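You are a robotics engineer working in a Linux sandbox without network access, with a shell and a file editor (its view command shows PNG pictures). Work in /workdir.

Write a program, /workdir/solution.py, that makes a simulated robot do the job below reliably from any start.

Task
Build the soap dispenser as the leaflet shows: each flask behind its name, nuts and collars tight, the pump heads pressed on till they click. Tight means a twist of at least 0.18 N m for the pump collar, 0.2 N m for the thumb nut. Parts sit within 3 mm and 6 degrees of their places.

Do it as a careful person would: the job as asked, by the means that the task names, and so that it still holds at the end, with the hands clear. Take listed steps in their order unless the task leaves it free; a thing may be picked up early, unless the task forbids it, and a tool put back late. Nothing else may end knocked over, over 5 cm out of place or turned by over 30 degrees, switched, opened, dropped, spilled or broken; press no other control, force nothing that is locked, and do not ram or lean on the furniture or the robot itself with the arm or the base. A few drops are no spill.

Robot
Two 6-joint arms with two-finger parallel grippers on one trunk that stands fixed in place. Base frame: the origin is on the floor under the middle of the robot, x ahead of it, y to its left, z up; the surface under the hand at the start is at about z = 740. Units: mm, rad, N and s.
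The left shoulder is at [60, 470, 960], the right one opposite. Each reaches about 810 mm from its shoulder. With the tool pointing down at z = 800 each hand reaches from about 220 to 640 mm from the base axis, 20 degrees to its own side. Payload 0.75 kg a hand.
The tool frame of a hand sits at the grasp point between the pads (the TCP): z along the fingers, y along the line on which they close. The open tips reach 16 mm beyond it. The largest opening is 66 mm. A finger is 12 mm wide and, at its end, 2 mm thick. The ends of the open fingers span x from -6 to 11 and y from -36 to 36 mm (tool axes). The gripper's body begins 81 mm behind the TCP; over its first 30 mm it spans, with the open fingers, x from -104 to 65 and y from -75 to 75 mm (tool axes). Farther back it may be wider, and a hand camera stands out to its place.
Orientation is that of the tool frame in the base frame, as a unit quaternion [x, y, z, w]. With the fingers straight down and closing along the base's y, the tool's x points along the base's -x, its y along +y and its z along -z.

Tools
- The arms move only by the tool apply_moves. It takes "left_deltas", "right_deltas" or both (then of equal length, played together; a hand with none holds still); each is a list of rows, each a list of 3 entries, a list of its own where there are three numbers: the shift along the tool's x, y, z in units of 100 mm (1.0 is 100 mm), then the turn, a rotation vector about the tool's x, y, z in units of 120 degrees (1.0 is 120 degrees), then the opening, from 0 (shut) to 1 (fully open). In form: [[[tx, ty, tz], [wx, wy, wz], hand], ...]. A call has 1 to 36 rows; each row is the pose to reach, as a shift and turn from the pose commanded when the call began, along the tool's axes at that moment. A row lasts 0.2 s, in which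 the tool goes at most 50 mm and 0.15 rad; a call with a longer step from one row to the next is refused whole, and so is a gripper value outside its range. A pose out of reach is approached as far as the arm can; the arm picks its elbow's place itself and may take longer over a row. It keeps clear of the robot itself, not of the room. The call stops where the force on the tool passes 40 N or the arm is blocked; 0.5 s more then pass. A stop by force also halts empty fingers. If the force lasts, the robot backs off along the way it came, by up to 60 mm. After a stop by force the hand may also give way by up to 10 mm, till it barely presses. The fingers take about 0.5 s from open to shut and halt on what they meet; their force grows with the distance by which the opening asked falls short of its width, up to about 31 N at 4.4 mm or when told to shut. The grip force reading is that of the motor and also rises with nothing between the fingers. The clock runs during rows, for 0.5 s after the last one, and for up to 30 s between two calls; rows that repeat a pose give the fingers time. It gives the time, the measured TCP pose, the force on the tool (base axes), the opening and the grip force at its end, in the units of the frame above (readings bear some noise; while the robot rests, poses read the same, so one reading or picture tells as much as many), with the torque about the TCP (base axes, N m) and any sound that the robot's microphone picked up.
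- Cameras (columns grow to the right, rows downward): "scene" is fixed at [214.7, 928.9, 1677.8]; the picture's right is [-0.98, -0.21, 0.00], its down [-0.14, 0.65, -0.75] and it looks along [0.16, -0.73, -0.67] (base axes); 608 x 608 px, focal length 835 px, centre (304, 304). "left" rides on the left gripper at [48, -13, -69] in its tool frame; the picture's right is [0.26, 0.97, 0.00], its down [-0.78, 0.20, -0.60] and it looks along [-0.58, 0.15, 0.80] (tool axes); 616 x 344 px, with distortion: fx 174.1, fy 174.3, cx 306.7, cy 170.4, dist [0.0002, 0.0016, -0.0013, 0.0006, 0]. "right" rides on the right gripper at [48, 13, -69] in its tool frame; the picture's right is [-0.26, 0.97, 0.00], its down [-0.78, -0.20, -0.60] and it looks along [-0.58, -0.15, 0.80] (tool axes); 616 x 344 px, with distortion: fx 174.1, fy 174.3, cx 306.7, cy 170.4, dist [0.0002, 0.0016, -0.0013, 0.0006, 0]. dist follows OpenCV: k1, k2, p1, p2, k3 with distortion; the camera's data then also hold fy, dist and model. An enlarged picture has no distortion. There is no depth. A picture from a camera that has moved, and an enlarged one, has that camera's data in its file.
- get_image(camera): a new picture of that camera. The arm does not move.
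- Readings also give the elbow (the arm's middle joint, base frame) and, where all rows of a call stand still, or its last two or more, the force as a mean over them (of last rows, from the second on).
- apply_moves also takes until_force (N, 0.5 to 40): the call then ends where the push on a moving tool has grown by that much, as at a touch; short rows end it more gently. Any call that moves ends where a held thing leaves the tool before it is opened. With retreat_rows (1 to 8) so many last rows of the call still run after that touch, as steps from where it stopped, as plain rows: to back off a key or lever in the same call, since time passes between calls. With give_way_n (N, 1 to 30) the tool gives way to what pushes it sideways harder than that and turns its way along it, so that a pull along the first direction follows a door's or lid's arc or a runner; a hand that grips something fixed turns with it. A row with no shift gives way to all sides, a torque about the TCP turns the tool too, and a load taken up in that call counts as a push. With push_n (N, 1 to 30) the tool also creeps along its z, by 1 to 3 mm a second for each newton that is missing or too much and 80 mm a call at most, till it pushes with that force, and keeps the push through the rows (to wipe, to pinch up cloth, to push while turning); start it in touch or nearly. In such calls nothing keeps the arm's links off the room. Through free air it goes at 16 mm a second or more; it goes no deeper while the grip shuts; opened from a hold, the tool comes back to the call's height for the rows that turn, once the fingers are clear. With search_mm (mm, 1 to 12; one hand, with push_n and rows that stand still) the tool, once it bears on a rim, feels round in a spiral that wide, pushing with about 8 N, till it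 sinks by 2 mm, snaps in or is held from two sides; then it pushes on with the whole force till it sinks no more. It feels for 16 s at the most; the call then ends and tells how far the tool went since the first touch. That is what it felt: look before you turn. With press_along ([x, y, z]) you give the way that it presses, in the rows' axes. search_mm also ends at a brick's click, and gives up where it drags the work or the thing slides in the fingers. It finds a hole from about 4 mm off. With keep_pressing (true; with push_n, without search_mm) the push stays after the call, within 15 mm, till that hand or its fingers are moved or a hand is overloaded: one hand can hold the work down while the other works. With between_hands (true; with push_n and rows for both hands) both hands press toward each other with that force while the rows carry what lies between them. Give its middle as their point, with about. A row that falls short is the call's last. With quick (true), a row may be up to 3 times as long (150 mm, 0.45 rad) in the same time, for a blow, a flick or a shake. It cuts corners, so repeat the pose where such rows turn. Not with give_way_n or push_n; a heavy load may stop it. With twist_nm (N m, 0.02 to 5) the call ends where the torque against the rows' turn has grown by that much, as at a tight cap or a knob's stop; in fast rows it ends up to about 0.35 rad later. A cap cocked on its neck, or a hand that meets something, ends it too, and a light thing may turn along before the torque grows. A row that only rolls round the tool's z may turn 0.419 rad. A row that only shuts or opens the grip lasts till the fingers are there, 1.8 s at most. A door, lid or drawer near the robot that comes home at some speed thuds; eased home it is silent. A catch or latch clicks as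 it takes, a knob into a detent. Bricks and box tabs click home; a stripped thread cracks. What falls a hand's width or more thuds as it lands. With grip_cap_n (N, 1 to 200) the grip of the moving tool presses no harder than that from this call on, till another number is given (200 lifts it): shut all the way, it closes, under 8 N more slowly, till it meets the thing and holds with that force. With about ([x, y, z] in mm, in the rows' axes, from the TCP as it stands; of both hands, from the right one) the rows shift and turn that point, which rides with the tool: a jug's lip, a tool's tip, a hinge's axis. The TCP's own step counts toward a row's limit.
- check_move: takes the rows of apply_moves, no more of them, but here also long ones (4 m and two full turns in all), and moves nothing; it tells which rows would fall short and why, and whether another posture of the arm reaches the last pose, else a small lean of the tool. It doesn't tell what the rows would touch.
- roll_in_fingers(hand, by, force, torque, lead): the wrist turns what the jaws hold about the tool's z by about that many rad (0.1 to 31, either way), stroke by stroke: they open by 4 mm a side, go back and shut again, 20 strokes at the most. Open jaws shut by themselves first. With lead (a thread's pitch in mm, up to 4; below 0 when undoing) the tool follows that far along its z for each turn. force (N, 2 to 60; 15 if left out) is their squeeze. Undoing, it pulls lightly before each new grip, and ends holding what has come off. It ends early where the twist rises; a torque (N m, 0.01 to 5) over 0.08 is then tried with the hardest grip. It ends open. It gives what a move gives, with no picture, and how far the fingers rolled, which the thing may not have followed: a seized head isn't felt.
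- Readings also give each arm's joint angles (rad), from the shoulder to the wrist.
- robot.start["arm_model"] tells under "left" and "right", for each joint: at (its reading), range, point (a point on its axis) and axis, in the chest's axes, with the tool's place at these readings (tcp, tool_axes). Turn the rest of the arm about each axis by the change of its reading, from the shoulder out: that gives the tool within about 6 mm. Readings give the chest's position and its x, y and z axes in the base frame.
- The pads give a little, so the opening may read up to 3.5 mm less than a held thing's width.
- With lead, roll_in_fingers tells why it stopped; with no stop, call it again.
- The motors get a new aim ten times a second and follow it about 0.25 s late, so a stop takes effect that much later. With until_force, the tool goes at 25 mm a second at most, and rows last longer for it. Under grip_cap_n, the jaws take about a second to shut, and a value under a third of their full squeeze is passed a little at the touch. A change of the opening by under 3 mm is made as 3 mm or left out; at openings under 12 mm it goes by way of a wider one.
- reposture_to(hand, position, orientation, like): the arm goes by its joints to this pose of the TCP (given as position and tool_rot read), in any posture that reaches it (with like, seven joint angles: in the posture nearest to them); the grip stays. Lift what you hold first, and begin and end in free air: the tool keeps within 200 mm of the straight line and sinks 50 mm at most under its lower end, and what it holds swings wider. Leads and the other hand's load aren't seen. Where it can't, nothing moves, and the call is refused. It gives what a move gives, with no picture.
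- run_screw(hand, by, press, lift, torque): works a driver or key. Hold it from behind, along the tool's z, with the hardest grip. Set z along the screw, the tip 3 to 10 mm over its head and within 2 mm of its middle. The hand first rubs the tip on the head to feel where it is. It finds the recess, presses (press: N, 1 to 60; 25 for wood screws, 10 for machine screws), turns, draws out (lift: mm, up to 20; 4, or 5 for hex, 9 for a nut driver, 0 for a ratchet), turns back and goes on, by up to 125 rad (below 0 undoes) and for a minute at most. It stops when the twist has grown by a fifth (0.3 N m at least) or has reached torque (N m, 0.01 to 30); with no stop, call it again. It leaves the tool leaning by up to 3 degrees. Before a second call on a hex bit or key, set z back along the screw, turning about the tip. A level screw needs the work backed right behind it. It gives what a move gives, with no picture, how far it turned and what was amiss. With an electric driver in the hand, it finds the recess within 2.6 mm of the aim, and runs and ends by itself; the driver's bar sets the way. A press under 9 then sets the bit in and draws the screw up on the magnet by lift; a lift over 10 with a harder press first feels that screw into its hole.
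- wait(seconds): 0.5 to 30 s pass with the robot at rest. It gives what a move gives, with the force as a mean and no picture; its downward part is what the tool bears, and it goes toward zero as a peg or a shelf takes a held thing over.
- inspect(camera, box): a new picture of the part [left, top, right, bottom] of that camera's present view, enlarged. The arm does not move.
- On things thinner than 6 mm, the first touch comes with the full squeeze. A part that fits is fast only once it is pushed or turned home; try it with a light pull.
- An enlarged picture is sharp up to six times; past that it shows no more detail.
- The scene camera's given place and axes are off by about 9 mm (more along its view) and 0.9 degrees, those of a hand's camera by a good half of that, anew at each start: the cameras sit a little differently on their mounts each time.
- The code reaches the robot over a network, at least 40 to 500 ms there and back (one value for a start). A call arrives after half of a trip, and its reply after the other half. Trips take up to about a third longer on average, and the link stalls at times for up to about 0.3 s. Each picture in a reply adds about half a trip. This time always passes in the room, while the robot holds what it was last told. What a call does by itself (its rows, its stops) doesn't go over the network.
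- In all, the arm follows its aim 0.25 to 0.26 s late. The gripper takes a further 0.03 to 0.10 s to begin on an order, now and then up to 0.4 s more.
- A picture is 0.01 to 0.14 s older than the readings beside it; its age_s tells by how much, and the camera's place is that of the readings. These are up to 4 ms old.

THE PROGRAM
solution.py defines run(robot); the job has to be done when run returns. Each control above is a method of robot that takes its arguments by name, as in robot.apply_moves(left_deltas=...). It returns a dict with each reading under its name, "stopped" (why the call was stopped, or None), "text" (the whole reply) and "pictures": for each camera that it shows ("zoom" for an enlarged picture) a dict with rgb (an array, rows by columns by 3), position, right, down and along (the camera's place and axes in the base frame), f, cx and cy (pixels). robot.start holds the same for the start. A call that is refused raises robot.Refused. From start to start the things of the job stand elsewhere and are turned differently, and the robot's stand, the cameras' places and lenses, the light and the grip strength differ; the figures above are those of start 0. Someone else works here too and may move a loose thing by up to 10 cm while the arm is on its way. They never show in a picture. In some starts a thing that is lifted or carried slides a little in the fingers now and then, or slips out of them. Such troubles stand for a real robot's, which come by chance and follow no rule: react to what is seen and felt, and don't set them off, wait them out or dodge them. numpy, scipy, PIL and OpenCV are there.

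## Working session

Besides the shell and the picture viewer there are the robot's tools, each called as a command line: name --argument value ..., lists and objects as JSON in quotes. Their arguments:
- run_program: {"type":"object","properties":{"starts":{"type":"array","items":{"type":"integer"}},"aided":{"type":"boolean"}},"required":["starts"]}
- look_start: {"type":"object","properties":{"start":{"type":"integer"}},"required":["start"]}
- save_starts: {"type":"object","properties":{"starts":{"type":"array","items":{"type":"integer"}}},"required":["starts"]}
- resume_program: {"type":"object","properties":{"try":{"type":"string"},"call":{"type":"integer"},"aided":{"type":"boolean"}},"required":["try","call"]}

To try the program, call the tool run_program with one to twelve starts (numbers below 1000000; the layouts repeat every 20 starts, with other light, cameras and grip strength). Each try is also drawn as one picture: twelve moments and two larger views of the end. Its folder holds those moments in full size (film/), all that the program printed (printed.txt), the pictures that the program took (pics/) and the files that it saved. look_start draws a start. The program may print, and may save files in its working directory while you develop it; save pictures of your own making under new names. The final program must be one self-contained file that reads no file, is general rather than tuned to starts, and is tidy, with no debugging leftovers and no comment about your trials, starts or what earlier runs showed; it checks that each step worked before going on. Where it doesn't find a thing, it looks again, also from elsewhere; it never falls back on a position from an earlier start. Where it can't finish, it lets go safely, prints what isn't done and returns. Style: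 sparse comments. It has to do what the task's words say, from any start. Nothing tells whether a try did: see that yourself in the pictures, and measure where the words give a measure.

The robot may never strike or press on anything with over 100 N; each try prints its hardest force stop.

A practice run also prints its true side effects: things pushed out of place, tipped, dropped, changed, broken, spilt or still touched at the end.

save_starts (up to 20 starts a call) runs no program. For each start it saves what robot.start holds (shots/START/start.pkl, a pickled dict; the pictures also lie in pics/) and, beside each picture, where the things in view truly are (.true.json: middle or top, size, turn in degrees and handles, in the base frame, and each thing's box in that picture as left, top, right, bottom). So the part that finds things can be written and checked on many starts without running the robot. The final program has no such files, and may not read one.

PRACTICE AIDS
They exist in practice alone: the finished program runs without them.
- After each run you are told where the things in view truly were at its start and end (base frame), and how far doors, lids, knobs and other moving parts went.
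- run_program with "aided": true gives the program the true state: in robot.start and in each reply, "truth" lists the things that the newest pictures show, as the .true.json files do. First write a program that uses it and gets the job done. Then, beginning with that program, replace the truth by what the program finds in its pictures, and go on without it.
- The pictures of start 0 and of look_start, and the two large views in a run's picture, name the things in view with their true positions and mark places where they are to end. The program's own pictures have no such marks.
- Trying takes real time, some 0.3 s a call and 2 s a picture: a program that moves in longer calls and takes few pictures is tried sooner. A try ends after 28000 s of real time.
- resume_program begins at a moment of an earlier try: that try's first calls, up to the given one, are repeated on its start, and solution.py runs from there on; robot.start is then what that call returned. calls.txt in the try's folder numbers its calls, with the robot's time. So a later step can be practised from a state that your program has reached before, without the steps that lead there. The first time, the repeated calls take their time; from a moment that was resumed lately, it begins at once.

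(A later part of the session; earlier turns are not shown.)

run_program --starts '[21,23,27,29,31,32,38,39]'

```text
start 21: the program crashed; ended at 0 s after 1 calls; force stops 0; side effects: none; picture: runs/011_start21/film.png
truly, at the start (base frame, mm): shampoo flask middle [497.0, 306.0, 809.0], turned -96.0 degrees; pump insert middle [584.0, -85.0, 821.0], turned -91.0 degrees; body wash flask middle [588.0, 355.0, 809.0], turned -90.0 degrees; pump insert middle [583.0, -140.0, 821.0], turned -91.0 degrees; lotion flask middle [499.0, 396.0, 809.0], turned -84.0 degrees; pump insert middle [582.0, -195.0, 821.0], turned -91.0 degrees; locking yoke middle [348.0, 109.0, 766.0], turned -91.0 degrees; drip tray middle [365.0, 331.0, 761.0], turned 44.0 degrees; pump collar middle [499.0, -74.0, 760.0], turned -91.0 degrees; pump head middle [419.0, -72.0, 763.0], turned -91.0 degrees; pump collar middle [498.0, -137.0, 760.0], turned -91.0 degrees; pump head middle [417.0, -135.0, 763.0], turned -91.0 degrees; pump collar middle [497.0, -200.0, 760.0], turned -91.0 degrees; pump head middle [416.0, -198.0, 763.0], turned -91.0 degrees; thumb nut middle [324.0, -86.0, 758.0], turned -178.0 degrees; thumb nut middle [342.0, -160.0, 758.0], turned -91.0 degrees
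truly, at the end (base frame, mm): shampoo flask middle [497.0, 306.0, 809.0], turned -96.0 degrees; pump insert middle [584.0, -85.0, 821.0], turned -91.0 degrees; body wash flask middle [588.0, 355.0, 809.0], turned -90.0 degrees; pump insert middle [583.0, -140.0, 821.0], turned -91.0 degrees; lotion flask middle [499.0, 396.0, 809.0], turned -84.0 degrees; pump insert middle [582.0, -195.0, 821.0], turned -91.0 degrees; locking yoke middle [348.0, 109.0, 766.0], turned -91.0 degrees; drip tray middle [365.0, 331.0, 761.0], turned 44.0 degrees; pump collar middle [499.0, -74.0, 760.0], turned -91.0 degrees; pump head middle [419.0, -72.0, 763.0], turned -91.0 degrees; pump collar middle [498.0, -137.0, 760.0], turned -91.0 degrees; pump head middle [417.0, -135.0, 763.0], turned -91.0 degrees; pump collar middle [497.0, -200.0, 760.0], turned -91.0 degrees; pump head middle [416.0, -198.0, 763.0], turned -91.0 degrees; thumb nut middle [324.0, -86.0, 758.0], turned -178.0 degrees; thumb nut middle [342.0, -160.0, 758.0], turned -91.0 degrees
Traceback (most recent call last):
  File "solution.py", line 758, in run
    S=Scene();arms=[Arm(robot,'left'),Arm(robot,'right')];LOG=[]
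                    ~~~^^^^^^^^^^^^^^
  File "solution.py", line 603, in __init__
    self.whole = self.picture()
                 ~~~~~~~~~~~~^^
  File "solution.py", line 685, in picture
    self.note(reply)
    ~~~~~~~~~^^^^^^^
  File "solution.py", line 608, in note
    T = pose(reply[self.side + '_position'], Rotation.from_quat(reply[self.side + '_tool_rot']).as_matrix())
             ~~~~~^^^^^^^^^^^^^^^^^^^^^^^^^
KeyError: 'left_position'

start 23: the program crashed; ended at 1 s after 1 calls; force stops 0; side effects: none; picture: runs/011_start23/film.png
truly, at the start (base frame, mm): shampoo flask middle [493.0, 290.0, 809.0], turned -54.0 degrees; pump insert middle [571.0, -89.0, 821.0], turned -89.0 degrees; body wash flask middle [562.0, 350.0, 809.0], turned -88.0 degrees; pump insert middle [571.0, -144.0, 821.0], turned -89.0 degrees; lotion flask middle [465.0, 371.0, 809.0], turned 136.0 degrees; pump insert middle [572.0, -199.0, 821.0], turned -89.0 degrees; locking yoke middle [329.0, 98.0, 766.0], turned -89.0 degrees; drip tray middle [328.0, 323.0, 761.0], turned -53.0 degrees; pump collar middle [490.0, -68.0, 760.0], turned 23.0 degrees; pump head middle [419.0, -80.0, 763.0], turned -62.0 degrees; pump collar middle [486.0, -143.0, 760.0], turned -89.0 degrees; pump head middle [429.0, -142.0, 763.0], turned -157.0 degrees; pump collar middle [487.0, -206.0, 760.0], turned -89.0 degrees; pump head middle [427.0, -218.0, 763.0], turned -26.0 degrees; thumb nut middle [339.0, -93.0, 758.0], turned 34.0 degrees; thumb nut middle [351.0, -168.0, 758.0], turned -175.0 degrees
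truly, at the end (base frame, mm): shampoo flask middle [493.0, 290.0, 809.0], turned -54.0 degrees; pump insert middle [571.0, -89.0, 821.0], turned -89.0 degrees; body wash flask middle [562.0, 350.0, 809.0], turned -88.0 degrees; pump insert middle [571.0, -144.0, 821.0], turned -89.0 degrees; lotion flask middle [465.0, 371.0, 809.0], turned 136.0 degrees; pump insert middle [572.0, -199.0, 821.0], turned -89.0 degrees; locking yoke middle [329.0, 98.0, 766.0], turned -89.0 degrees; drip tray middle [328.0, 323.0, 761.0], turned -53.0 degrees; pump collar middle [490.0, -68.0, 760.0], turned 23.0 degrees; pump head middle [419.0, -80.0, 763.0], turned -62.0 degrees; pump collar middle [486.0, -143.0, 760.0], turned -89.0 degrees; pump head middle [429.0, -142.0, 763.0], turned -157.0 degrees; pump collar middle [487.0, -206.0, 760.0], turned -89.0 degrees; pump head middle [427.0, -218.0, 763.0], turned -26.0 degrees; thumb nut middle [339.0, -93.0, 758.0], turned 34.0 degrees; thumb nut middle [351.0, -168.0, 758.0], turned -175.0 degrees
Traceback (most recent call last):
  File "solution.py", line 758, in run
    S=Scene();arms=[Arm(robot,'left'),Arm(robot,'right')];LOG=[]
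                    ~~~^^^^^^^^^^^^^^
  File "solution.py", line 603, in __init__
    self.whole = self.picture()
                 ~~~~~~~~~~~~^^
  File "solution.py", line 685, in picture
    self.note(reply)
    ~~~~~~~~~^^^^^^^
  File "solution.py", line 608, in note
    T = pose(reply[self.side + '_position'], Rotation.from_quat(reply[self.side + '_tool_rot']).as_matrix())
             ~~~~~^^^^^^^^^^^^^^^^^^^^^^^^^
KeyError: 'left_position'

start 27: the program crashed; ended at 0 s after 1 calls; force stops 0; side effects: none; picture: runs/011_start27/film.png
truly, at the start (base frame, mm): shampoo flask middle [484.0, 226.0, 809.0], turned 19.0 degrees; pump insert middle [607.0, -146.0, 821.0], turned -89.0 degrees; body wash flask middle [591.0, 294.0, 809.0], turned -88.0 degrees; pump insert middle [609.0, -201.0, 821.0], turned -89.0 degrees; lotion flask middle [500.0, 331.0, 809.0], turned -82.0 degrees; pump insert middle [610.0, -256.0, 821.0], turned -89.0 degrees; locking yoke middle [362.0, 38.0, 766.0], turned -89.0 degrees; drip tray middle [340.0, 270.0, 761.0], turned -112.0 degrees; pump collar middle [522.0, -138.0, 760.0], turned -89.0 degrees; pump head middle [427.0, -144.0, 763.0], turned -161.0 degrees; pump collar middle [524.0, -201.0, 760.0], turned -89.0 degrees; pump head middle [443.0, -203.0, 763.0], turned -89.0 degrees; pump collar middle [512.0, -273.0, 760.0], turned 141.0 degrees; pump head middle [445.0, -266.0, 763.0], turned -89.0 degrees; thumb nut middle [353.0, -172.0, 758.0], turned -81.0 degrees; thumb nut middle [370.0, -232.0, 758.0], turned -89.0 degrees
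truly, at the end (base frame, mm): shampoo flask middle [484.0, 226.0, 809.0], turned 19.0 degrees; pump insert middle [607.0, -146.0, 821.0], turned -89.0 degrees; body wash flask middle [591.0, 294.0, 809.0], turned -88.0 degrees; pump insert middle [609.0, -201.0, 821.0], turned -89.0 degrees; lotion flask middle [500.0, 331.0, 809.0], turned -82.0 degrees; pump insert middle [610.0, -256.0, 821.0], turned -89.0 degrees; locking yoke middle [362.0, 38.0, 766.0], turned -89.0 degrees; drip tray middle [340.0, 270.0, 761.0], turned -112.0 degrees; pump collar middle [522.0, -138.0, 760.0], turned -89.0 degrees; pump head middle [427.0, -144.0, 763.0], turned -161.0 degrees; pump collar middle [524.0, -201.0, 760.0], turned -89.0 degrees; pump head middle [443.0, -203.0, 763.0], turned -89.0 degrees; pump collar middle [512.0, -273.0, 760.0], turned 141.0 degrees; pump head middle [445.0, -266.0, 763.0], turned -89.0 degrees; thumb nut middle [353.0, -172.0, 758.0], turned -81.0 degrees; thumb nut middle [370.0, -232.0, 758.0], turned -89.0 degrees
Traceback (most recent call last):
  File "solution.py", line 758, in run
    S=Scene();arms=[Arm(robot,'left'),Arm(robot,'right')];LOG=[]
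                    ~~~^^^^^^^^^^^^^^
  File "solution.py", line 603, in __init__
    self.whole = self.picture()
                 ~~~~~~~~~~~~^^
  File "solution.py", line 685, in picture
    self.note(reply)
    ~~~~~~~~~^^^^^^^
  File "solution.py", line 608, in note
    T = pose(reply[self.side + '_position'], Rotation.from_quat(reply[self.side + '_tool_rot']).as_matrix())
             ~~~~~^^^^^^^^^^^^^^^^^^^^^^^^^
KeyError: 'left_position'

start 29: the program crashed; ended at 0 s after 1 calls; force stops 0; side effects: none; picture: runs/011_start29/film.png
truly, at the start (base frame, mm): shampoo flask middle [522.0, 260.0, 809.0], turned -98.0 degrees; pump insert middle [595.0, -135.0, 821.0], turned -93.0 degrees; body wash flask middle [615.0, 305.0, 809.0], turned -92.0 degrees; pump insert middle [591.0, -189.0, 821.0], turned -93.0 degrees; lotion flask middle [527.0, 350.0, 809.0], turned -86.0 degrees; pump insert middle [588.0, -244.0, 821.0], turned -93.0 degrees; locking yoke middle [366.0, 69.0, 766.0], turned -93.0 degrees; drip tray middle [373.0, 291.0, 761.0], turned 64.0 degrees; pump collar middle [510.0, -120.0, 760.0], turned -93.0 degrees; pump head middle [430.0, -115.0, 763.0], turned -93.0 degrees; pump collar middle [507.0, -183.0, 760.0], turned -93.0 degrees; pump head middle [425.0, -172.0, 763.0], turned 63.0 degrees; pump collar middle [518.0, -243.0, 760.0], turned 80.0 degrees; pump head middle [423.0, -241.0, 763.0], turned -93.0 degrees; thumb nut middle [350.0, -112.0, 758.0], turned -62.0 degrees; thumb nut middle [350.0, -201.0, 758.0], turned -93.0 degrees
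truly, at the end (base frame, mm): shampoo flask middle [522.0, 260.0, 809.0], turned -98.0 degrees; pump insert middle [595.0, -135.0, 821.0], turned -93.0 degrees; body wash flask middle [615.0, 305.0, 809.0], turned -92.0 degrees; pump insert middle [591.0, -189.0, 821.0], turned -93.0 degrees; lotion flask middle [527.0, 350.0, 809.0], turned -86.0 degrees; pump insert middle [588.0, -244.0, 821.0], turned -93.0 degrees; locking yoke middle [366.0, 69.0, 766.0], turned -93.0 degrees; drip tray middle [373.0, 291.0, 761.0], turned 64.0 degrees; pump collar middle [510.0, -120.0, 760.0], turned -93.0 degrees; pump head middle [430.0, -115.0, 763.0], turned -93.0 degrees; pump collar middle [507.0, -183.0, 760.0], turned -93.0 degrees; pump head middle [425.0, -172.0, 763.0], turned 63.0 degrees; pump collar middle [518.0, -243.0, 760.0], turned 80.0 degrees; pump head middle [423.0, -241.0, 763.0], turned -93.0 degrees; thumb nut middle [350.0, -112.0, 758.0], turned -62.0 degrees; thumb nut middle [350.0, -201.0, 758.0], turned -93.0 degrees
Traceback (most recent call last):
  File "solution.py", line 758, in run
    S=Scene();arms=[Arm(robot,'left'),Arm(robot,'right')];LOG=[]
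                    ~~~^^^^^^^^^^^^^^
  File "solution.py", line 603, in __init__
    self.whole = self.picture()
                 ~~~~~~~~~~~~^^
  File "solution.py", line 685, in picture
    self.note(reply)
    ~~~~~~~~~^^^^^^^
  File "solution.py", line 608, in note
    T = pose(reply[self.side + '_position'], Rotation.from_quat(reply[self.side + '_tool_rot']).as_matrix())
             ~~~~~^^^^^^^^^^^^^^^^^^^^^^^^^
KeyError: 'left_position'

start 31: the program crashed; ended at 0 s after 1 calls; force stops 0; side effects: none; picture: runs/011_start31/film.png
truly, at the start (base frame, mm): shampoo flask middle [505.0, 208.0, 809.0], turned -99.0 degrees; pump insert middle [571.0, -188.0, 821.0], turned -94.0 degrees; body wash flask middle [599.0, 252.0, 809.0], turned -93.0 degrees; pump insert middle [567.0, -243.0, 821.0], turned -94.0 degrees; lotion flask middle [512.0, 298.0, 809.0], turned -87.0 degrees; pump insert middle [563.0, -297.0, 821.0], turned -94.0 degrees; locking yoke middle [346.0, 19.0, 766.0], turned -94.0 degrees; drip tray middle [403.0, 256.0, 761.0], turned -94.0 degrees; pump collar middle [496.0, -185.0, 760.0], turned 16.0 degrees; pump head middle [406.0, -168.0, 763.0], turned 40.0 degrees; pump collar middle [483.0, -234.0, 760.0], turned -94.0 degrees; pump head middle [402.0, -228.0, 763.0], turned -94.0 degrees; pump collar middle [478.0, -297.0, 760.0], turned -94.0 degrees; pump head middle [391.0, -305.0, 763.0], turned -44.0 degrees; thumb nut middle [312.0, -163.0, 758.0], turned 74.0 degrees; thumb nut middle [310.0, -263.0, 758.0], turned 145.0 degrees
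truly, at the end (base frame, mm): shampoo flask middle [505.0, 208.0, 809.0], turned -99.0 degrees; pump insert middle [571.0, -188.0, 821.0], turned -94.0 degrees; body wash flask middle [599.0, 252.0, 809.0], turned -93.0 degrees; pump insert middle [567.0, -243.0, 821.0], turned -94.0 degrees; lotion flask middle [512.0, 298.0, 809.0], turned -87.0 degrees; pump insert middle [563.0, -297.0, 821.0], turned -94.0 degrees; locking yoke middle [346.0, 19.0, 766.0], turned -94.0 degrees; drip tray middle [403.0, 256.0, 761.0], turned -94.0 degrees; pump collar middle [496.0, -185.0, 760.0], turned 16.0 degrees; pump head middle [406.0, -168.0, 763.0], turned 40.0 degrees; pump collar middle [483.0, -234.0, 760.0], turned -94.0 degrees; pump head middle [402.0, -228.0, 763.0], turned -94.0 degrees; pump collar middle [478.0, -297.0, 760.0], turned -94.0 degrees; pump head middle [391.0, -305.0, 763.0], turned -44.0 degrees; thumb nut middle [312.0, -163.0, 758.0], turned 74.0 degrees; thumb nut middle [310.0, -263.0, 758.0], turned 145.0 degrees
Traceback (most recent call last):
  File "solution.py", line 758, in run
    S=Scene();arms=[Arm(robot,'left'),Arm(robot,'right')];LOG=[]
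                    ~~~^^^^^^^^^^^^^^
  File "solution.py", line 603, in __init__
    self.whole = self.picture()
                 ~~~~~~~~~~~~^^
  File "solution.py", line 685, in picture
    self.note(reply)
    ~~~~~~~~~^^^^^^^
  File "solution.py", line 608, in note
    T = pose(reply[self.side + '_position'], Rotation.from_quat(reply[self.side + '_tool_rot']).as_matrix())
             ~~~~~^^^^^^^^^^^^^^^^^^^^^^^^^
KeyError: 'left_position'

start 32: the program crashed; ended at 0 s after 1 calls; force stops 0; side effects: none; picture: runs/011_start32/film.png
truly, at the start (base frame, mm): shampoo flask middle [450.0, 159.0, 809.0], turned -99.0 degrees; pump insert middle [517.0, -236.0, 821.0], turned -94.0 degrees; body wash flask middle [544.0, 203.0, 809.0], turned -93.0 degrees; pump insert middle [513.0, -291.0, 821.0], turned -94.0 degrees; lotion flask middle [474.0, 262.0, 809.0], turned 102.0 degrees; pump insert middle [509.0, -346.0, 821.0], turned -94.0 degrees; locking yoke middle [291.0, -30.0, 766.0], turned -94.0 degrees; drip tray middle [348.0, 207.0, 761.0], turned -94.0 degrees; pump collar middle [433.0, -220.0, 760.0], turned -94.0 degrees; pump head middle [352.0, -215.0, 763.0], turned -94.0 degrees; pump collar middle [428.0, -283.0, 760.0], turned -94.0 degrees; pump head middle [348.0, -277.0, 763.0], turned -94.0 degrees; pump collar middle [424.0, -346.0, 760.0], turned -94.0 degrees; pump head middle [343.0, -340.0, 763.0], turned -94.0 degrees; thumb nut middle [277.0, -229.0, 758.0], turned -94.0 degrees; thumb nut middle [272.0, -299.0, 758.0], turned -94.0 degrees
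truly, at the end (base frame, mm): shampoo flask middle [450.0, 159.0, 809.0], turned -99.0 degrees; pump insert middle [517.0, -236.0, 821.0], turned -94.0 degrees; body wash flask middle [544.0, 203.0, 809.0], turned -93.0 degrees; pump insert middle [513.0, -291.0, 821.0], turned -94.0 degrees; lotion flask middle [474.0, 262.0, 809.0], turned 102.0 degrees; pump insert middle [509.0, -346.0, 821.0], turned -94.0 degrees; locking yoke middle [291.0, -30.0, 766.0], turned -94.0 degrees; drip tray middle [348.0, 207.0, 761.0], turned -94.0 degrees; pump collar middle [433.0, -220.0, 760.0], turned -94.0 degrees; pump head middle [352.0, -215.0, 763.0], turned -94.0 degrees; pump collar middle [428.0, -283.0, 760.0], turned -94.0 degrees; pump head middle [348.0, -277.0, 763.0], turned -94.0 degrees; pump collar middle [424.0, -346.0, 760.0], turned -94.0 degrees; pump head middle [343.0, -340.0, 763.0], turned -94.0 degrees; thumb nut middle [277.0, -229.0, 758.0], turned -94.0 degrees; thumb nut middle [272.0, -299.0, 758.0], turned -94.0 degrees
Traceback (most recent call last):
  File "solution.py", line 758, in run
    S=Scene();arms=[Arm(robot,'left'),Arm(robot,'right')];LOG=[]
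                    ~~~^^^^^^^^^^^^^^
  File "solution.py", line 603, in __init__
    self.whole = self.picture()
                 ~~~~~~~~~~~~^^
  File "solution.py", line 685, in picture
    self.note(reply)
    ~~~~~~~~~^^^^^^^
  File "solution.py", line 608, in note
    T = pose(reply[self.side + '_position'], Rotation.from_quat(reply[self.side + '_tool_rot']).as_matrix())
             ~~~~~^^^^^^^^^^^^^^^^^^^^^^^^^
KeyError: 'left_position'

start 38: the program crashed; ended at 1 s after 1 calls; force stops 0; side effects: none; picture: runs/011_start38/film.png
truly, at the start (base frame, mm): shampoo flask middle [484.0, 257.0, 809.0], turned -100.0 degrees; pump insert middle [545.0, -139.0, 821.0], turned -95.0 degrees; body wash flask middle [588.0, 288.0, 809.0], turned 172.0 degrees; pump insert middle [540.0, -194.0, 821.0], turned -95.0 degrees; lotion flask middle [507.0, 331.0, 809.0], turned 13.0 degrees; pump insert middle [536.0, -249.0, 821.0], turned -95.0 degrees; locking yoke middle [322.0, 70.0, 766.0], turned -95.0 degrees; drip tray middle [413.0, 240.0, 761.0], turned -93.0 degrees; pump collar middle [461.0, -122.0, 760.0], turned -95.0 degrees; pump head middle [381.0, -115.0, 763.0], turned -95.0 degrees; pump collar middle [456.0, -185.0, 760.0], turned -95.0 degrees; pump head middle [375.0, -178.0, 763.0], turned -95.0 degrees; pump collar middle [450.0, -248.0, 760.0], turned -95.0 degrees; pump head middle [397.0, -242.0, 763.0], turned 7.0 degrees; thumb nut middle [305.0, -129.0, 758.0], turned -95.0 degrees; thumb nut middle [305.0, -210.0, 758.0], turned 101.0 degrees
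truly, at the end (base frame, mm): shampoo flask middle [484.0, 257.0, 809.0], turned -100.0 degrees; pump insert middle [545.0, -139.0, 821.0], turned -95.0 degrees; body wash flask middle [588.0, 288.0, 809.0], turned 172.0 degrees; pump insert middle [540.0, -194.0, 821.0], turned -95.0 degrees; lotion flask middle [507.0, 331.0, 809.0], turned 13.0 degrees; pump insert middle [536.0, -249.0, 821.0], turned -95.0 degrees; locking yoke middle [322.0, 70.0, 766.0], turned -95.0 degrees; drip tray middle [413.0, 240.0, 761.0], turned -93.0 degrees; pump collar middle [461.0, -122.0, 760.0], turned -95.0 degrees; pump head middle [381.0, -115.0, 763.0], turned -95.0 degrees; pump collar middle [456.0, -185.0, 760.0], turned -95.0 degrees; pump head middle [375.0, -178.0, 763.0], turned -95.0 degrees; pump collar middle [450.0, -248.0, 760.0], turned -95.0 degrees; pump head middle [397.0, -242.0, 763.0], turned 7.0 degrees; thumb nut middle [305.0, -129.0, 758.0], turned -95.0 degrees; thumb nut middle [305.0, -210.0, 758.0], turned 101.0 degrees
Traceback (most recent call last):
  File "solution.py", line 758, in run
    S=Scene();arms=[Arm(robot,'left'),Arm(robot,'right')];LOG=[]
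                    ~~~^^^^^^^^^^^^^^
  File "solution.py", line 603, in __init__
    self.whole = self.picture()
                 ~~~~~~~~~~~~^^
  File "solution.py", line 685, in picture
    self.note(reply)
    ~~~~~~~~~^^^^^^^
  File "solution.py", line 608, in note
    T = pose(reply[self.side + '_position'], Rotation.from_quat(reply[self.side + '_tool_rot']).as_matrix())
             ~~~~~^^^^^^^^^^^^^^^^^^^^^^^^^
KeyError: 'left_position'

start 39: the program crashed; ended at 0 s after 1 calls; force stops 0; side effects: none; picture: runs/011_start39/film.png
truly, at the start (base frame, mm): shampoo flask middle [501.0, 321.0, 809.0], turned -92.0 degrees; pump insert middle [614.0, -64.0, 821.0], turned -87.0 degrees; body wash flask middle [588.0, 375.0, 809.0], turned -86.0 degrees; pump insert middle [617.0, -119.0, 821.0], turned -87.0 degrees; lotion flask middle [496.0, 411.0, 809.0], turned -80.0 degrees; pump insert middle [620.0, -174.0, 821.0], turned -87.0 degrees; locking yoke middle [365.0, 114.0, 766.0], turned -87.0 degrees; drip tray middle [358.0, 356.0, 761.0], turned 77.0 degrees; pump collar middle [529.0, -58.0, 760.0], turned -87.0 degrees; pump head middle [448.0, -62.0, 763.0], turned -87.0 degrees; pump collar middle [532.0, -121.0, 760.0], turned -87.0 degrees; pump head middle [451.0, -125.0, 763.0], turned -87.0 degrees; pump collar middle [535.0, -184.0, 760.0], turned -87.0 degrees; pump head middle [449.0, -188.0, 763.0], turned 70.0 degrees; thumb nut middle [375.0, -86.0, 758.0], turned -87.0 degrees; thumb nut middle [378.0, -156.0, 758.0], turned -87.0 degrees
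truly, at the end (base frame, mm): shampoo flask middle [501.0, 321.0, 809.0], turned -92.0 degrees; pump insert middle [614.0, -64.0, 821.0], turned -87.0 degrees; body wash flask middle [588.0, 375.0, 809.0], turned -86.0 degrees; pump insert middle [617.0, -119.0, 821.0], turned -87.0 degrees; lotion flask middle [496.0, 411.0, 809.0], turned -80.0 degrees; pump insert middle [620.0, -174.0, 821.0], turned -87.0 degrees; locking yoke middle [365.0, 114.0, 766.0], turned -87.0 degrees; drip tray middle [358.0, 356.0, 761.0], turned 77.0 degrees; pump collar middle [529.0, -58.0, 760.0], turned -87.0 degrees; pump head middle [448.0, -62.0, 763.0], turned -87.0 degrees; pump collar middle [532.0, -121.0, 760.0], turned -87.0 degrees; pump head middle [451.0, -125.0, 763.0], turned -87.0 degrees; pump collar middle [535.0, -184.0, 760.0], turned -87.0 degrees; pump head middle [449.0, -188.0, 763.0], turned 70.0 degrees; thumb nut middle [375.0, -86.0, 758.0], turned -87.0 degrees; thumb nut middle [378.0, -156.0, 758.0], turned -87.0 degrees
Traceback (most recent call last):
  File "solution.py", line 758, in run
    S=Scene();arms=[Arm(robot,'left'),Arm(robot,'right')];LOG=[]
                    ~~~^^^^^^^^^^^^^^
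  File "solution.py", line 603, in __init__
    self.whole = self.picture()
                 ~~~~~~~~~~~~^^
  File "solution.py", line 685, in picture
    self.note(reply)
    ~~~~~~~~~^^^^^^^
  File "solution.py", line 608, in note
    T = pose(reply[self.side + '_position'], Rotation.from_quat(reply[self.side + '_tool_rot']).as_matrix())
             ~~~~~^^^^^^^^^^^^^^^^^^^^^^^^^
KeyError: 'left_position'
```

```bash
cd /workdir && ls -la . src w && wc -l src/*
```

```text
.:
total 72
drwxr-xr-x  8 agent agent  4096 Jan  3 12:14 .
drwxr-xr-x 22 root  root   4096 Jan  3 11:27 ..
drwxr-xr-x  2 agent agent  4096 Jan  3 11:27 pics
drwxr-xr-x 22 agent agent  4096 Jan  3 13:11 runs
drwxr-xr-x 22 agent agent  4096 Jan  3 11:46 shots
-rw-r--r--  1 agent agent 33335 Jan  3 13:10 solution.py
drwxr-xr-x  2 agent agent  4096 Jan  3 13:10 src
drwxr-xr-x  3 agent agent  4096 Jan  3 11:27 start0
drwxr-xr-x  3 agent agent  4096 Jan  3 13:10 w

src:
total 48
drwxr-xr-x 2 agent agent 4096 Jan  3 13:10 .
drwxr-xr-x 8 agent agent 4096 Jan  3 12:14 ..
-rw-r--r-- 1 agent agent 7157 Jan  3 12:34 10_geom.py
-rw-r--r-- 1 agent agent 5559 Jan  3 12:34 20_parts.py
-rw-r--r-- 1 agent agent 7369 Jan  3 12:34 30_vision.py
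-rw-r--r-- 1 agent agent 8668 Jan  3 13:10 40_arm.py
-rw-r--r-- 1 agent agent 2850 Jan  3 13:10 50_scene.py

w:
total 15652
drwxr-xr-x 3 agent agent    4096 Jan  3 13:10 .
drwxr-xr-x 8 agent agent    4096 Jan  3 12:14 ..
-rw-r--r-- 1 agent agent    2267 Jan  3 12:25 G.json
-rw-r--r-- 1 agent agent     303 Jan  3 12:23 GF.json
-rw-r--r-- 1 agent agent   31112 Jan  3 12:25 ba.pkl
-rw-r--r-- 1 agent agent    7063 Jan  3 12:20 ba.py
-rw-r--r-- 1 agent agent    2750 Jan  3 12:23 baf.py
-rw-r--r-- 1 agent agent     254 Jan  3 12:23 baset.py
-rw-r--r-- 1 agent agent     180 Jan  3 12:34 build.py
-rw-r--r-- 1 agent agent    2128 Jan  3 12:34 dev.py
-rw-r--r-- 1 agent agent    1613 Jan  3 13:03 e1.py
-rw-r--r-- 1 agent agent    1730 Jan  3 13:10 e2.py
-rw-r--r-- 1 agent agent   37804 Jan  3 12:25 kin0.pkl
-rw-r--r-- 1 agent agent     931 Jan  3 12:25 kin0.py
-rw-r--r-- 1 agent agent    1981 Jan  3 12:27 kin1.py
-rw-r--r-- 1 agent agent    1431 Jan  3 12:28 kin2.py
-rw-r--r-- 1 agent agent    1003 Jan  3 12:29 kin3.py
-rw-r--r-- 1 agent agent    2267 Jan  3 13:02 lib.py
-rw-r--r-- 1 agent agent    7094 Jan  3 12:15 loc0.pkl
-rw-r--r-- 1 agent agent    1493 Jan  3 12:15 loc0.py
-rw-r--r-- 1 agent agent   94236 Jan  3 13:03 m.png
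-rw-r--r-- 1 agent agent 4948918 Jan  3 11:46 m1.png
-rw-r--r-- 1 agent agent 4381717 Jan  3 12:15 m10.png
-rw-r--r-- 1 agent agent 1913737 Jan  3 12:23 m2.png
-rw-r--r-- 1 agent agent 4480373 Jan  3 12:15 m5.png
-rw-r--r-- 1 agent agent     799 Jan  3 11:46 mont.py
-rw-r--r-- 1 agent agent    1981 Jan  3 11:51 mot0.py
-rw-r--r-- 1 agent agent    3333 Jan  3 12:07 mot1.py
-rw-r--r-- 1 agent agent    1129 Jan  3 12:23 mount.pkl
drwxr-xr-x 2 agent agent    4096 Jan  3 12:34 old
-rw-r--r-- 1 agent agent    4992 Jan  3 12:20 pshapes.py
-rw-r--r-- 1 agent agent     347 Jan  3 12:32 t1.py
-rw-r--r-- 1 agent agent     607 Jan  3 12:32 t2.py
-rw-r--r-- 1 agent agent    1120 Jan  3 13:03 t3.py
  212 src/10_geom.py
  150 src/20_parts.py
  149 src/30_vision.py
  175 src/40_arm.py
   66 src/50_scene.py
  752 total
```

```bash
cd /workdir && cat src/10_geom.py src/20_parts.py
```

```text
"""Builds the soap dispenser. Lengths are in mm, angles in rad.

Poses are in the board's frame unless said otherwise: its origin lies on the floor under the middle
pocket, x points from the tray to the flasks, y to the left and z up.
"""
import cv2
import numpy as np
from scipy.spatial import ConvexHull
from scipy.spatial.transform import Rotation

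rad, deg, norm, inv = np.radians, np.degrees, np.linalg.norm, np.linalg.inv
UP = np.array([0.0, 0.0, 1.0])


class Trouble(Exception):
    """A step did not work."""


# Poses

def rot(v):
    return Rotation.from_rotvec(v).as_matrix()


def rotvec(R):
    return Rotation.from_matrix(R).as_rotvec()


def rot_y(a):
    c, s = np.cos(a), np.sin(a)
    return np.array([[c, 0, s], [0, 1, 0], [-s, 0, c]])


def rot_z(a):
    c, s = np.cos(a), np.sin(a)
    return np.array([[c, -s, 0], [s, c, 0], [0, 0, 1]])


def pose(p=(0, 0, 0), R=np.eye(3)):
    T = np.eye(4)
    T[:3, :3], T[:3, 3] = R, p
    return T


def upright(x, y, z, yaw=0.0):
    return pose((x, y, z), rot_z(yaw))


def raised(T, dz):
    return pose(dz * UP) @ T


def apply(T, P):
    return np.asarray(P, float) @ T[:3, :3].T + T[:3, 3]


def twist(x):
    x = np.array(x, float)
    T = np.tile(np.eye(4), x.shape[:-1] + (1, 1))
    T[..., :3, :3], T[..., :3, 3] = rot(x[..., 3:]), x[..., :3]
    return T


def untwist(T):
    return np.r_[T[:3, 3], rotvec(T[:3, :3])]


def about(point, motion):
    return pose(point) @ motion @ pose(-np.asarray(point, float))


def blend(A, B, s):
    turn = rot(s * rotvec(B[:3, :3] @ A[:3, :3].T))
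    return pose(A[:3, 3] + s * (B[:3, 3] - A[:3, 3]), turn @ A[:3, :3])


def yaw_of(T):
    return np.arctan2(T[1, 0] - T[0, 1], T[0, 0] + T[1, 1])


def lean_of(T):
    return np.arccos(np.clip(T[2, 2], -1, 1))


def wrap(a, period=2 * np.pi):
    return (a + period / 2) % period - period / 2


def grid(*axes):
    return np.array(np.meshgrid(*axes, indexing='ij'), float).reshape(len(axes), -1).T


def span(reach, step):
    return np.arange(-int(reach / step), int(reach / step) + 1) * step


# Shapes

class Shape:
    """A rigid thing: convex solids that hide and collide, and the edges that a camera sees."""

    def __init__(self, step):
        self.step = step
        self.solids, self.marks, self.cones = [], [], []

    def spread(self, length):
        n = max(2, int(length / self.step + 0.37))
        return (np.arange(n) + 0.5) / n

    def line(self, a, b):
        a, b = np.asarray(a, float), np.asarray(b, float)
        s = self.spread(norm(b - a))[:, None]
        self.marks.append((a + s * (b - a), np.tile((b - a) / len(s), (len(s), 1)), np.arange(len(s))))

    def frame(self, x0, x1, y0, y1, z, cut=0.0):
        for x in (x0, x1):
            self.line((x, y0 + cut, z), (x, y1 - cut, z))
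        for y in (y0, y1):
            self.line((x0 + cut, y, z), (x1 - cut, y, z))

    def ring(self, r, z, x=0.0, y=0.0):
        a = 2 * np.pi * self.spread(max(2 * np.pi * r, 16 * self.step))
        c, s = r * np.cos(a), r * np.sin(a)
        steps = np.c_[-s, c, 0 * a] * 2 * np.pi / len(a)
        self.marks.append((np.c_[x + c, y + s, z + 0 * a], steps, np.arange(len(a))))

    def solid(self, corners):
        corners = np.asarray(corners, float)
        planes = np.unique(ConvexHull(corners).equations.round(5), axis=0)
        middle = (corners.min(0) + corners.max(0)) / 2
        self.solids.append((corners, planes, middle, norm(corners - middle, axis=1).max()))

    def block(self, x0, x1, y0, y1, z0, z1):
        self.solid(grid((x0, x1), (y0, y1), (z0, z1)))

    def box(self, x0, x1, y0, y1, z0, z1, solid=True):
        if solid:
            self.block(x0, x1, y0, y1, z0, z1)
        self.frame(x0, x1, y0, y1, z0)
        self.frame(x0, x1, y0, y1, z1)
        if z1 - z0 > 9:
            for x, y in grid((x0, x1), (y0, y1)):
                self.line((x, y, z0), (x, y, z1))

    def cone(self, r0, z0, r1, z1, x=0.0, y=0.0, solid=True, outline=True):
        if outline:
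            self.cones.append((r0, z0, r1, z1, x, y, self.spread(z1 - z0)))
        if solid:
            a = np.arange(16) * np.pi / 8
            self.solid(np.vstack([np.c_[x + r * np.cos(a), y + r * np.sin(a), z + 0 * a]
                                  for r, z in ((r0, z0), (r1, z1))]))

    def corners(self):
        return np.vstack([solid[0] for solid in self.solids])

    def edges(self, eye):
        """Edge points, the step along the edge at each, and each point's number on its edge."""
        marks = list(self.marks)
        for r0, z0, r1, z1, x, y, s in self.cones:
            at_eye = r0 + (r1 - r0) * (eye[2] - z0) / (z1 - z0)
            cos = at_eye / max(np.hypot(eye[0] - x, eye[1] - y), 1e-6)
            for side in (-1, 1) if abs(cos) < 0.95 else ():
                a = np.arctan2(eye[1] - y, eye[0] - x) + side * np.arccos(cos)
                p0 = np.array([x + r0 * np.cos(a), y + r0 * np.sin(a), z0])
                d = np.array([x + r1 * np.cos(a), y + r1 * np.sin(a), z1]) - p0
                marks.append((p0 + s[:, None] * d, np.tile(d / len(s), (len(s), 1)), np.arange(len(s))))
        return [np.concatenate(column) for column in zip(*marks)]

    def hides(self, eye, P, grow):
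        hidden = np.zeros(len(P), bool)
        D = P - eye
        length = np.einsum('ij,ij->i', D, D)
        for _, planes, middle, radius in self.solids:
            off = np.clip(D @ (middle - eye) / length, 0, 1)[:, None] * D + eye - middle
            near = np.flatnonzero((np.einsum('ij,ij->i', off, off) < (radius + grow + 1) ** 2) & ~hidden)
            if len(near):
                slope = D[near] @ planes[:, :3].T
                slope[np.abs(slope) < 1e-9] = 1e-9
                t = (grow - planes[:, 3] - planes[:, :3] @ eye) / slope
                hidden[near] = np.where(slope < 0, t, 0).max(1).clip(0) < np.where(slope > 0, t, 1).min(1).clip(None, 1)
        return hidden

    def skin(self, step):
        """Points spread over the solids' faces."""
        points = []
        for corners, *_ in self.solids:
            for a, b, c in corners[ConvexHull(corners).simplices]:
                n = int(max(norm(b - a), norm(c - a), norm(c - b)) / step * 2) + 2
                uv = grid(*[np.linspace(0, 1, n)] * 2)
                points.append(a + uv[uv.sum(1) < 1.001] @ [b - a, c - a])
        points = np.vstack([self.corners()] + points)
        return points[np.unique(np.round(points / step), axis=0, return_index=True)[1]]


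class Group:
    """Several shapes, each with its pose, seen as one."""

    def __init__(self, members):
        self.members = [(shape, T, inv(T)) for shape, T in members]

    def edges(self, eye):
        marks = []
        for shape, T, back in self.members:
            P, D, number = shape.edges(apply(back, eye))
            marks.append((apply(T, P), D @ T[:3, :3].T, number))
        return [np.concatenate(column) for column in zip(*marks)]

    def hides(self, eye, P, grow):
        hidden = np.zeros(len(P), bool)
        for shape, _, back in self.members:
            hidden[~hidden] = shape.hides(apply(back, eye), apply(back, P[~hidden]), grow)
        return hidden


BOARD_TOP, PLATE_TOP, CRADLE_TOP, POST_TOP, STUD_TOP, NECK_TOP = 752.0, 764.0, 799.3, 854.1, 872.1, 878.0
POCKETS, STUDS, TRAY_X = (60.0, 0.0, -60.0), (110.1, -110.1), -59.05
YOKE_REST = upright(-205.3, 0, 764)
RACK_PLACES = [upright(34.9, y, 753.7) for y in (-190.3, -245.4, -300.4)]


def base_shape():
    s = Shape(2.0)
    s.box(-89.4, 38.4, -124.1, 124.1, BOARD_TOP, PLATE_TOP)
    for rail in ((-86.05, -81.3, -49.75, 49.75), (-36.8, -32.2, -49.75, 49.75),
                 (-80.0, -38.2, 86.3, 90.9), (-80.0, -38.2, -90.9, -86.3)):
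        s.box(*rail, PLATE_TOP, 768.3)
    s.box(-26.5, 26.5, -89.9, 89.9, PLATE_TOP, CRADLE_TOP, solid=False)
    for m in (-1, 1):
        s.block(m * 23.05, m * 26.5, -89.9, 89.9, PLATE_TOP, CRADLE_TOP)
        s.block(-26.5, 26.5, m * 23.05, m * 36.95, PLATE_TOP, CRADLE_TOP)
        s.block(-26.5, 26.5, m * 83.05, m * 89.9, PLATE_TOP, CRADLE_TOP)
    for y in POCKETS:
        for z in (PLATE_TOP, CRADLE_TOP):
            s.frame(-23.05, 23.05, y - 23.05, y + 23.05, z)
    for y in STUDS:
        s.cone(5.97, PLATE_TOP, 5.97, POST_TOP, 0, y)
        s.cone(2.97, POST_TOP, 2.97, STUD_TOP - 1.2, 0, y)
        for r, z in ((5.97, PLATE_TOP), (5.97, POST_TOP), (2.0, STUD_TOP)):
            s.ring(r, z, 0, y)
    return s


def rack_shape():
    s = Shape(2.0)
    s.box(17.2, 52.7, -330.15, -160.5, 850.8, 855.4)
    for y in (-330.15, -168.0):
        s.box(17.2, 52.7, y, y + 7.5, BOARD_TOP, 850.8)
    return s


def yoke_shape():
    s = Shape(1.5)
    s.box(-20.7, 20.7, -122.8, 122.8, 0, 5)
    for y in POCKETS:
        s.ring(13.3, 5, 0, y)
    for y in STUDS:
        s.ring(3.9, 5, 0, y)
    return s


def knurled_shape(radius, rim, bore, height, chamfer):
    s = Shape(0.8)
    s.cone(radius, 1, radius, height - chamfer)
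    s.cone(rim, 0, rim, height, outline=False)
    for r, z in ((rim, height), (bore, height), (radius, 0.5)):
        s.ring(r, z)
    return s


def head_shape():
    s = Shape(0.8)
    for cone in ((9.3, 0, 9.3, 12.9), (12.44, 12.9, 12.44, 19.8), (12.44, 19.8, 11.04, 22)):
        s.cone(*cone)
    for r, z in ((9.3, 0), (12.44, 12.9), (11.04, 22)):
        s.ring(r, z)
    s.box(-33.35, -10, -3.16, 3.16, 14.5, 20.6)
    return s


def insert_shape():
    s = Shape(1.0)
    for cone in ((2.87, 0, 2.87, 63.4), (2.87, 63.4, 7.87, 70.6), (7.87, 70.6, 7.87, 99.6),
                 (6.95, 101.7, 6.95, 118.9), (3.35, 119.6, 3.35, 130.3)):
        s.cone(*cone)
    s.cone(11.3, 99.6, 11.3, 101.7, outline=False)
    for r, z in ((11.3, 99.6), (11.3, 101.7), (6.95, 101.7), (6.5, 119.6), (2.66, 131)):
        s.ring(r, z)
    return s


def flask_shape():
    s = Shape(1.5)
    s.solid(np.r_[grid((-21.8, 21.8), (-19, 19), (0, 88.5)), grid((-19, 19), (-21.8, 21.8), (0, 88.5))])
    for x, y in grid((-18.8, 18.8), (-18.8, 18.8)):
        s.cone(3, 3, 3, 85.5, x, y, solid=False)
    s.frame(-21.1, 21.1, -21.1, 21.1, 0.7, 3)
    s.frame(-20.9, 20.9, -20.9, 20.9, 88.5, 3)
    s.cone(12, 92, 12, 114)
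    s.ring(11.45, 114)
    s.ring(9.84, 114)
    for side in range(4):
        label = grid([21.82], (-17.6, 17.6), (44.5, 78.8))[[0, 1, 3, 2]] @ rot_z(side * np.pi / 2)
        for k in range(4):
            s.line(label[k], label[k - 1])
    return s


def tray_shape():
    s = Shape(1.5)
    s.block(-20.6, 20.6, -84.7, 84.7, 1.1, 17.3)
    for z in (1.1, 17.3):
        s.frame(-20.6, 20.6, -84.7, 84.7, z, 3)
    for x, y in grid((-17.6, 17.6), (-81.7, 81.7)):
        s.cone(3, 2, 3, 15.4, x, y, solid=False)
    return s


def finger_shape(side):
    """The shut finger on one side, in the hand's frame: the tool's, but centred on the tips."""
    def inner(x, z):
        return np.array([x, side * 0.1 * (16 - z), z])

    def outer(x, y, z):
        return np.array([x, side * y, z])

    s = Shape(0.8)
    front, back, tip = inner(5.74, 16), inner(-4.3, 16), outer(5.74, 1.68, 16)
    heel, knuckle, palm, window = inner(-28.6, -52), outer(16.24, 24.9, -37), inner(16.5, -39), inner(-0.5, -1.7)
    s.solid([front, back, tip, heel, knuckle, palm, outer(-4.3, 1.68, 16), outer(-28.6, 24.9, -52),
             inner(10, -60), outer(10, 26, -60)])
    root = (17, -39), (22, -50), (22, -58), (16, -68), (16, -85), (-25, -85), (-28, -55)
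    s.solid([inner(x, z) for x, z in root] + [outer(x, 27, z) for x, z in root])
    for a, b, part in ((front, back, 1), (back, heel, 0.92), (tip, knuckle, 0.9), (front, palm, 0.9),
                       (window, inner(-18.6, -52), 1), (window, inner(6.04, -35), 1)):
        s.line(a, a + part * (b - a))
    return s


def palm_shape():
    s = Shape(1.0)
    s.block(-28, 26, -76, 76, -104, -80)
    s.block(-32, 26, -26, 26, -215, -104)
    s.block(-107, -32, -24, 24, -135, -92)
    s.solid([(x, y, z) for x, z in ((38, -75), (52, -63), (64, -78), (52, -90), (24, -92)) for y in (-23, 23)])
    return s


BASE, RACK = base_shape(), rack_shape()
SHAPES = {'tray': tray_shape(), 'flask': flask_shape(), 'yoke': yoke_shape(), 'head': head_shape(),
          'insert': insert_shape(), 'nut': knurled_shape(13.17, 12.68, 3.23, 13, 1),
          'collar': knurled_shape(16.7, 15.86, 7.46, 16, 2)}
FINGERS = {side: finger_shape(side) for side in (-1, 1)}
FINGER_SKINS = {side: finger.skin(3.5) for side, finger in FINGERS.items()}
PALM_SKIN = palm_shape().skin(8.0)


def fingers(width):
    return Group([(finger, pose((0, side * width / 2, 0))) for side, finger in FINGERS.items()])


def hand_skin(width):
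    return np.vstack([skin + (0, side * width / 2, 0) for side, skin in FINGER_SKINS.items()] + [PALM_SKIN])
```

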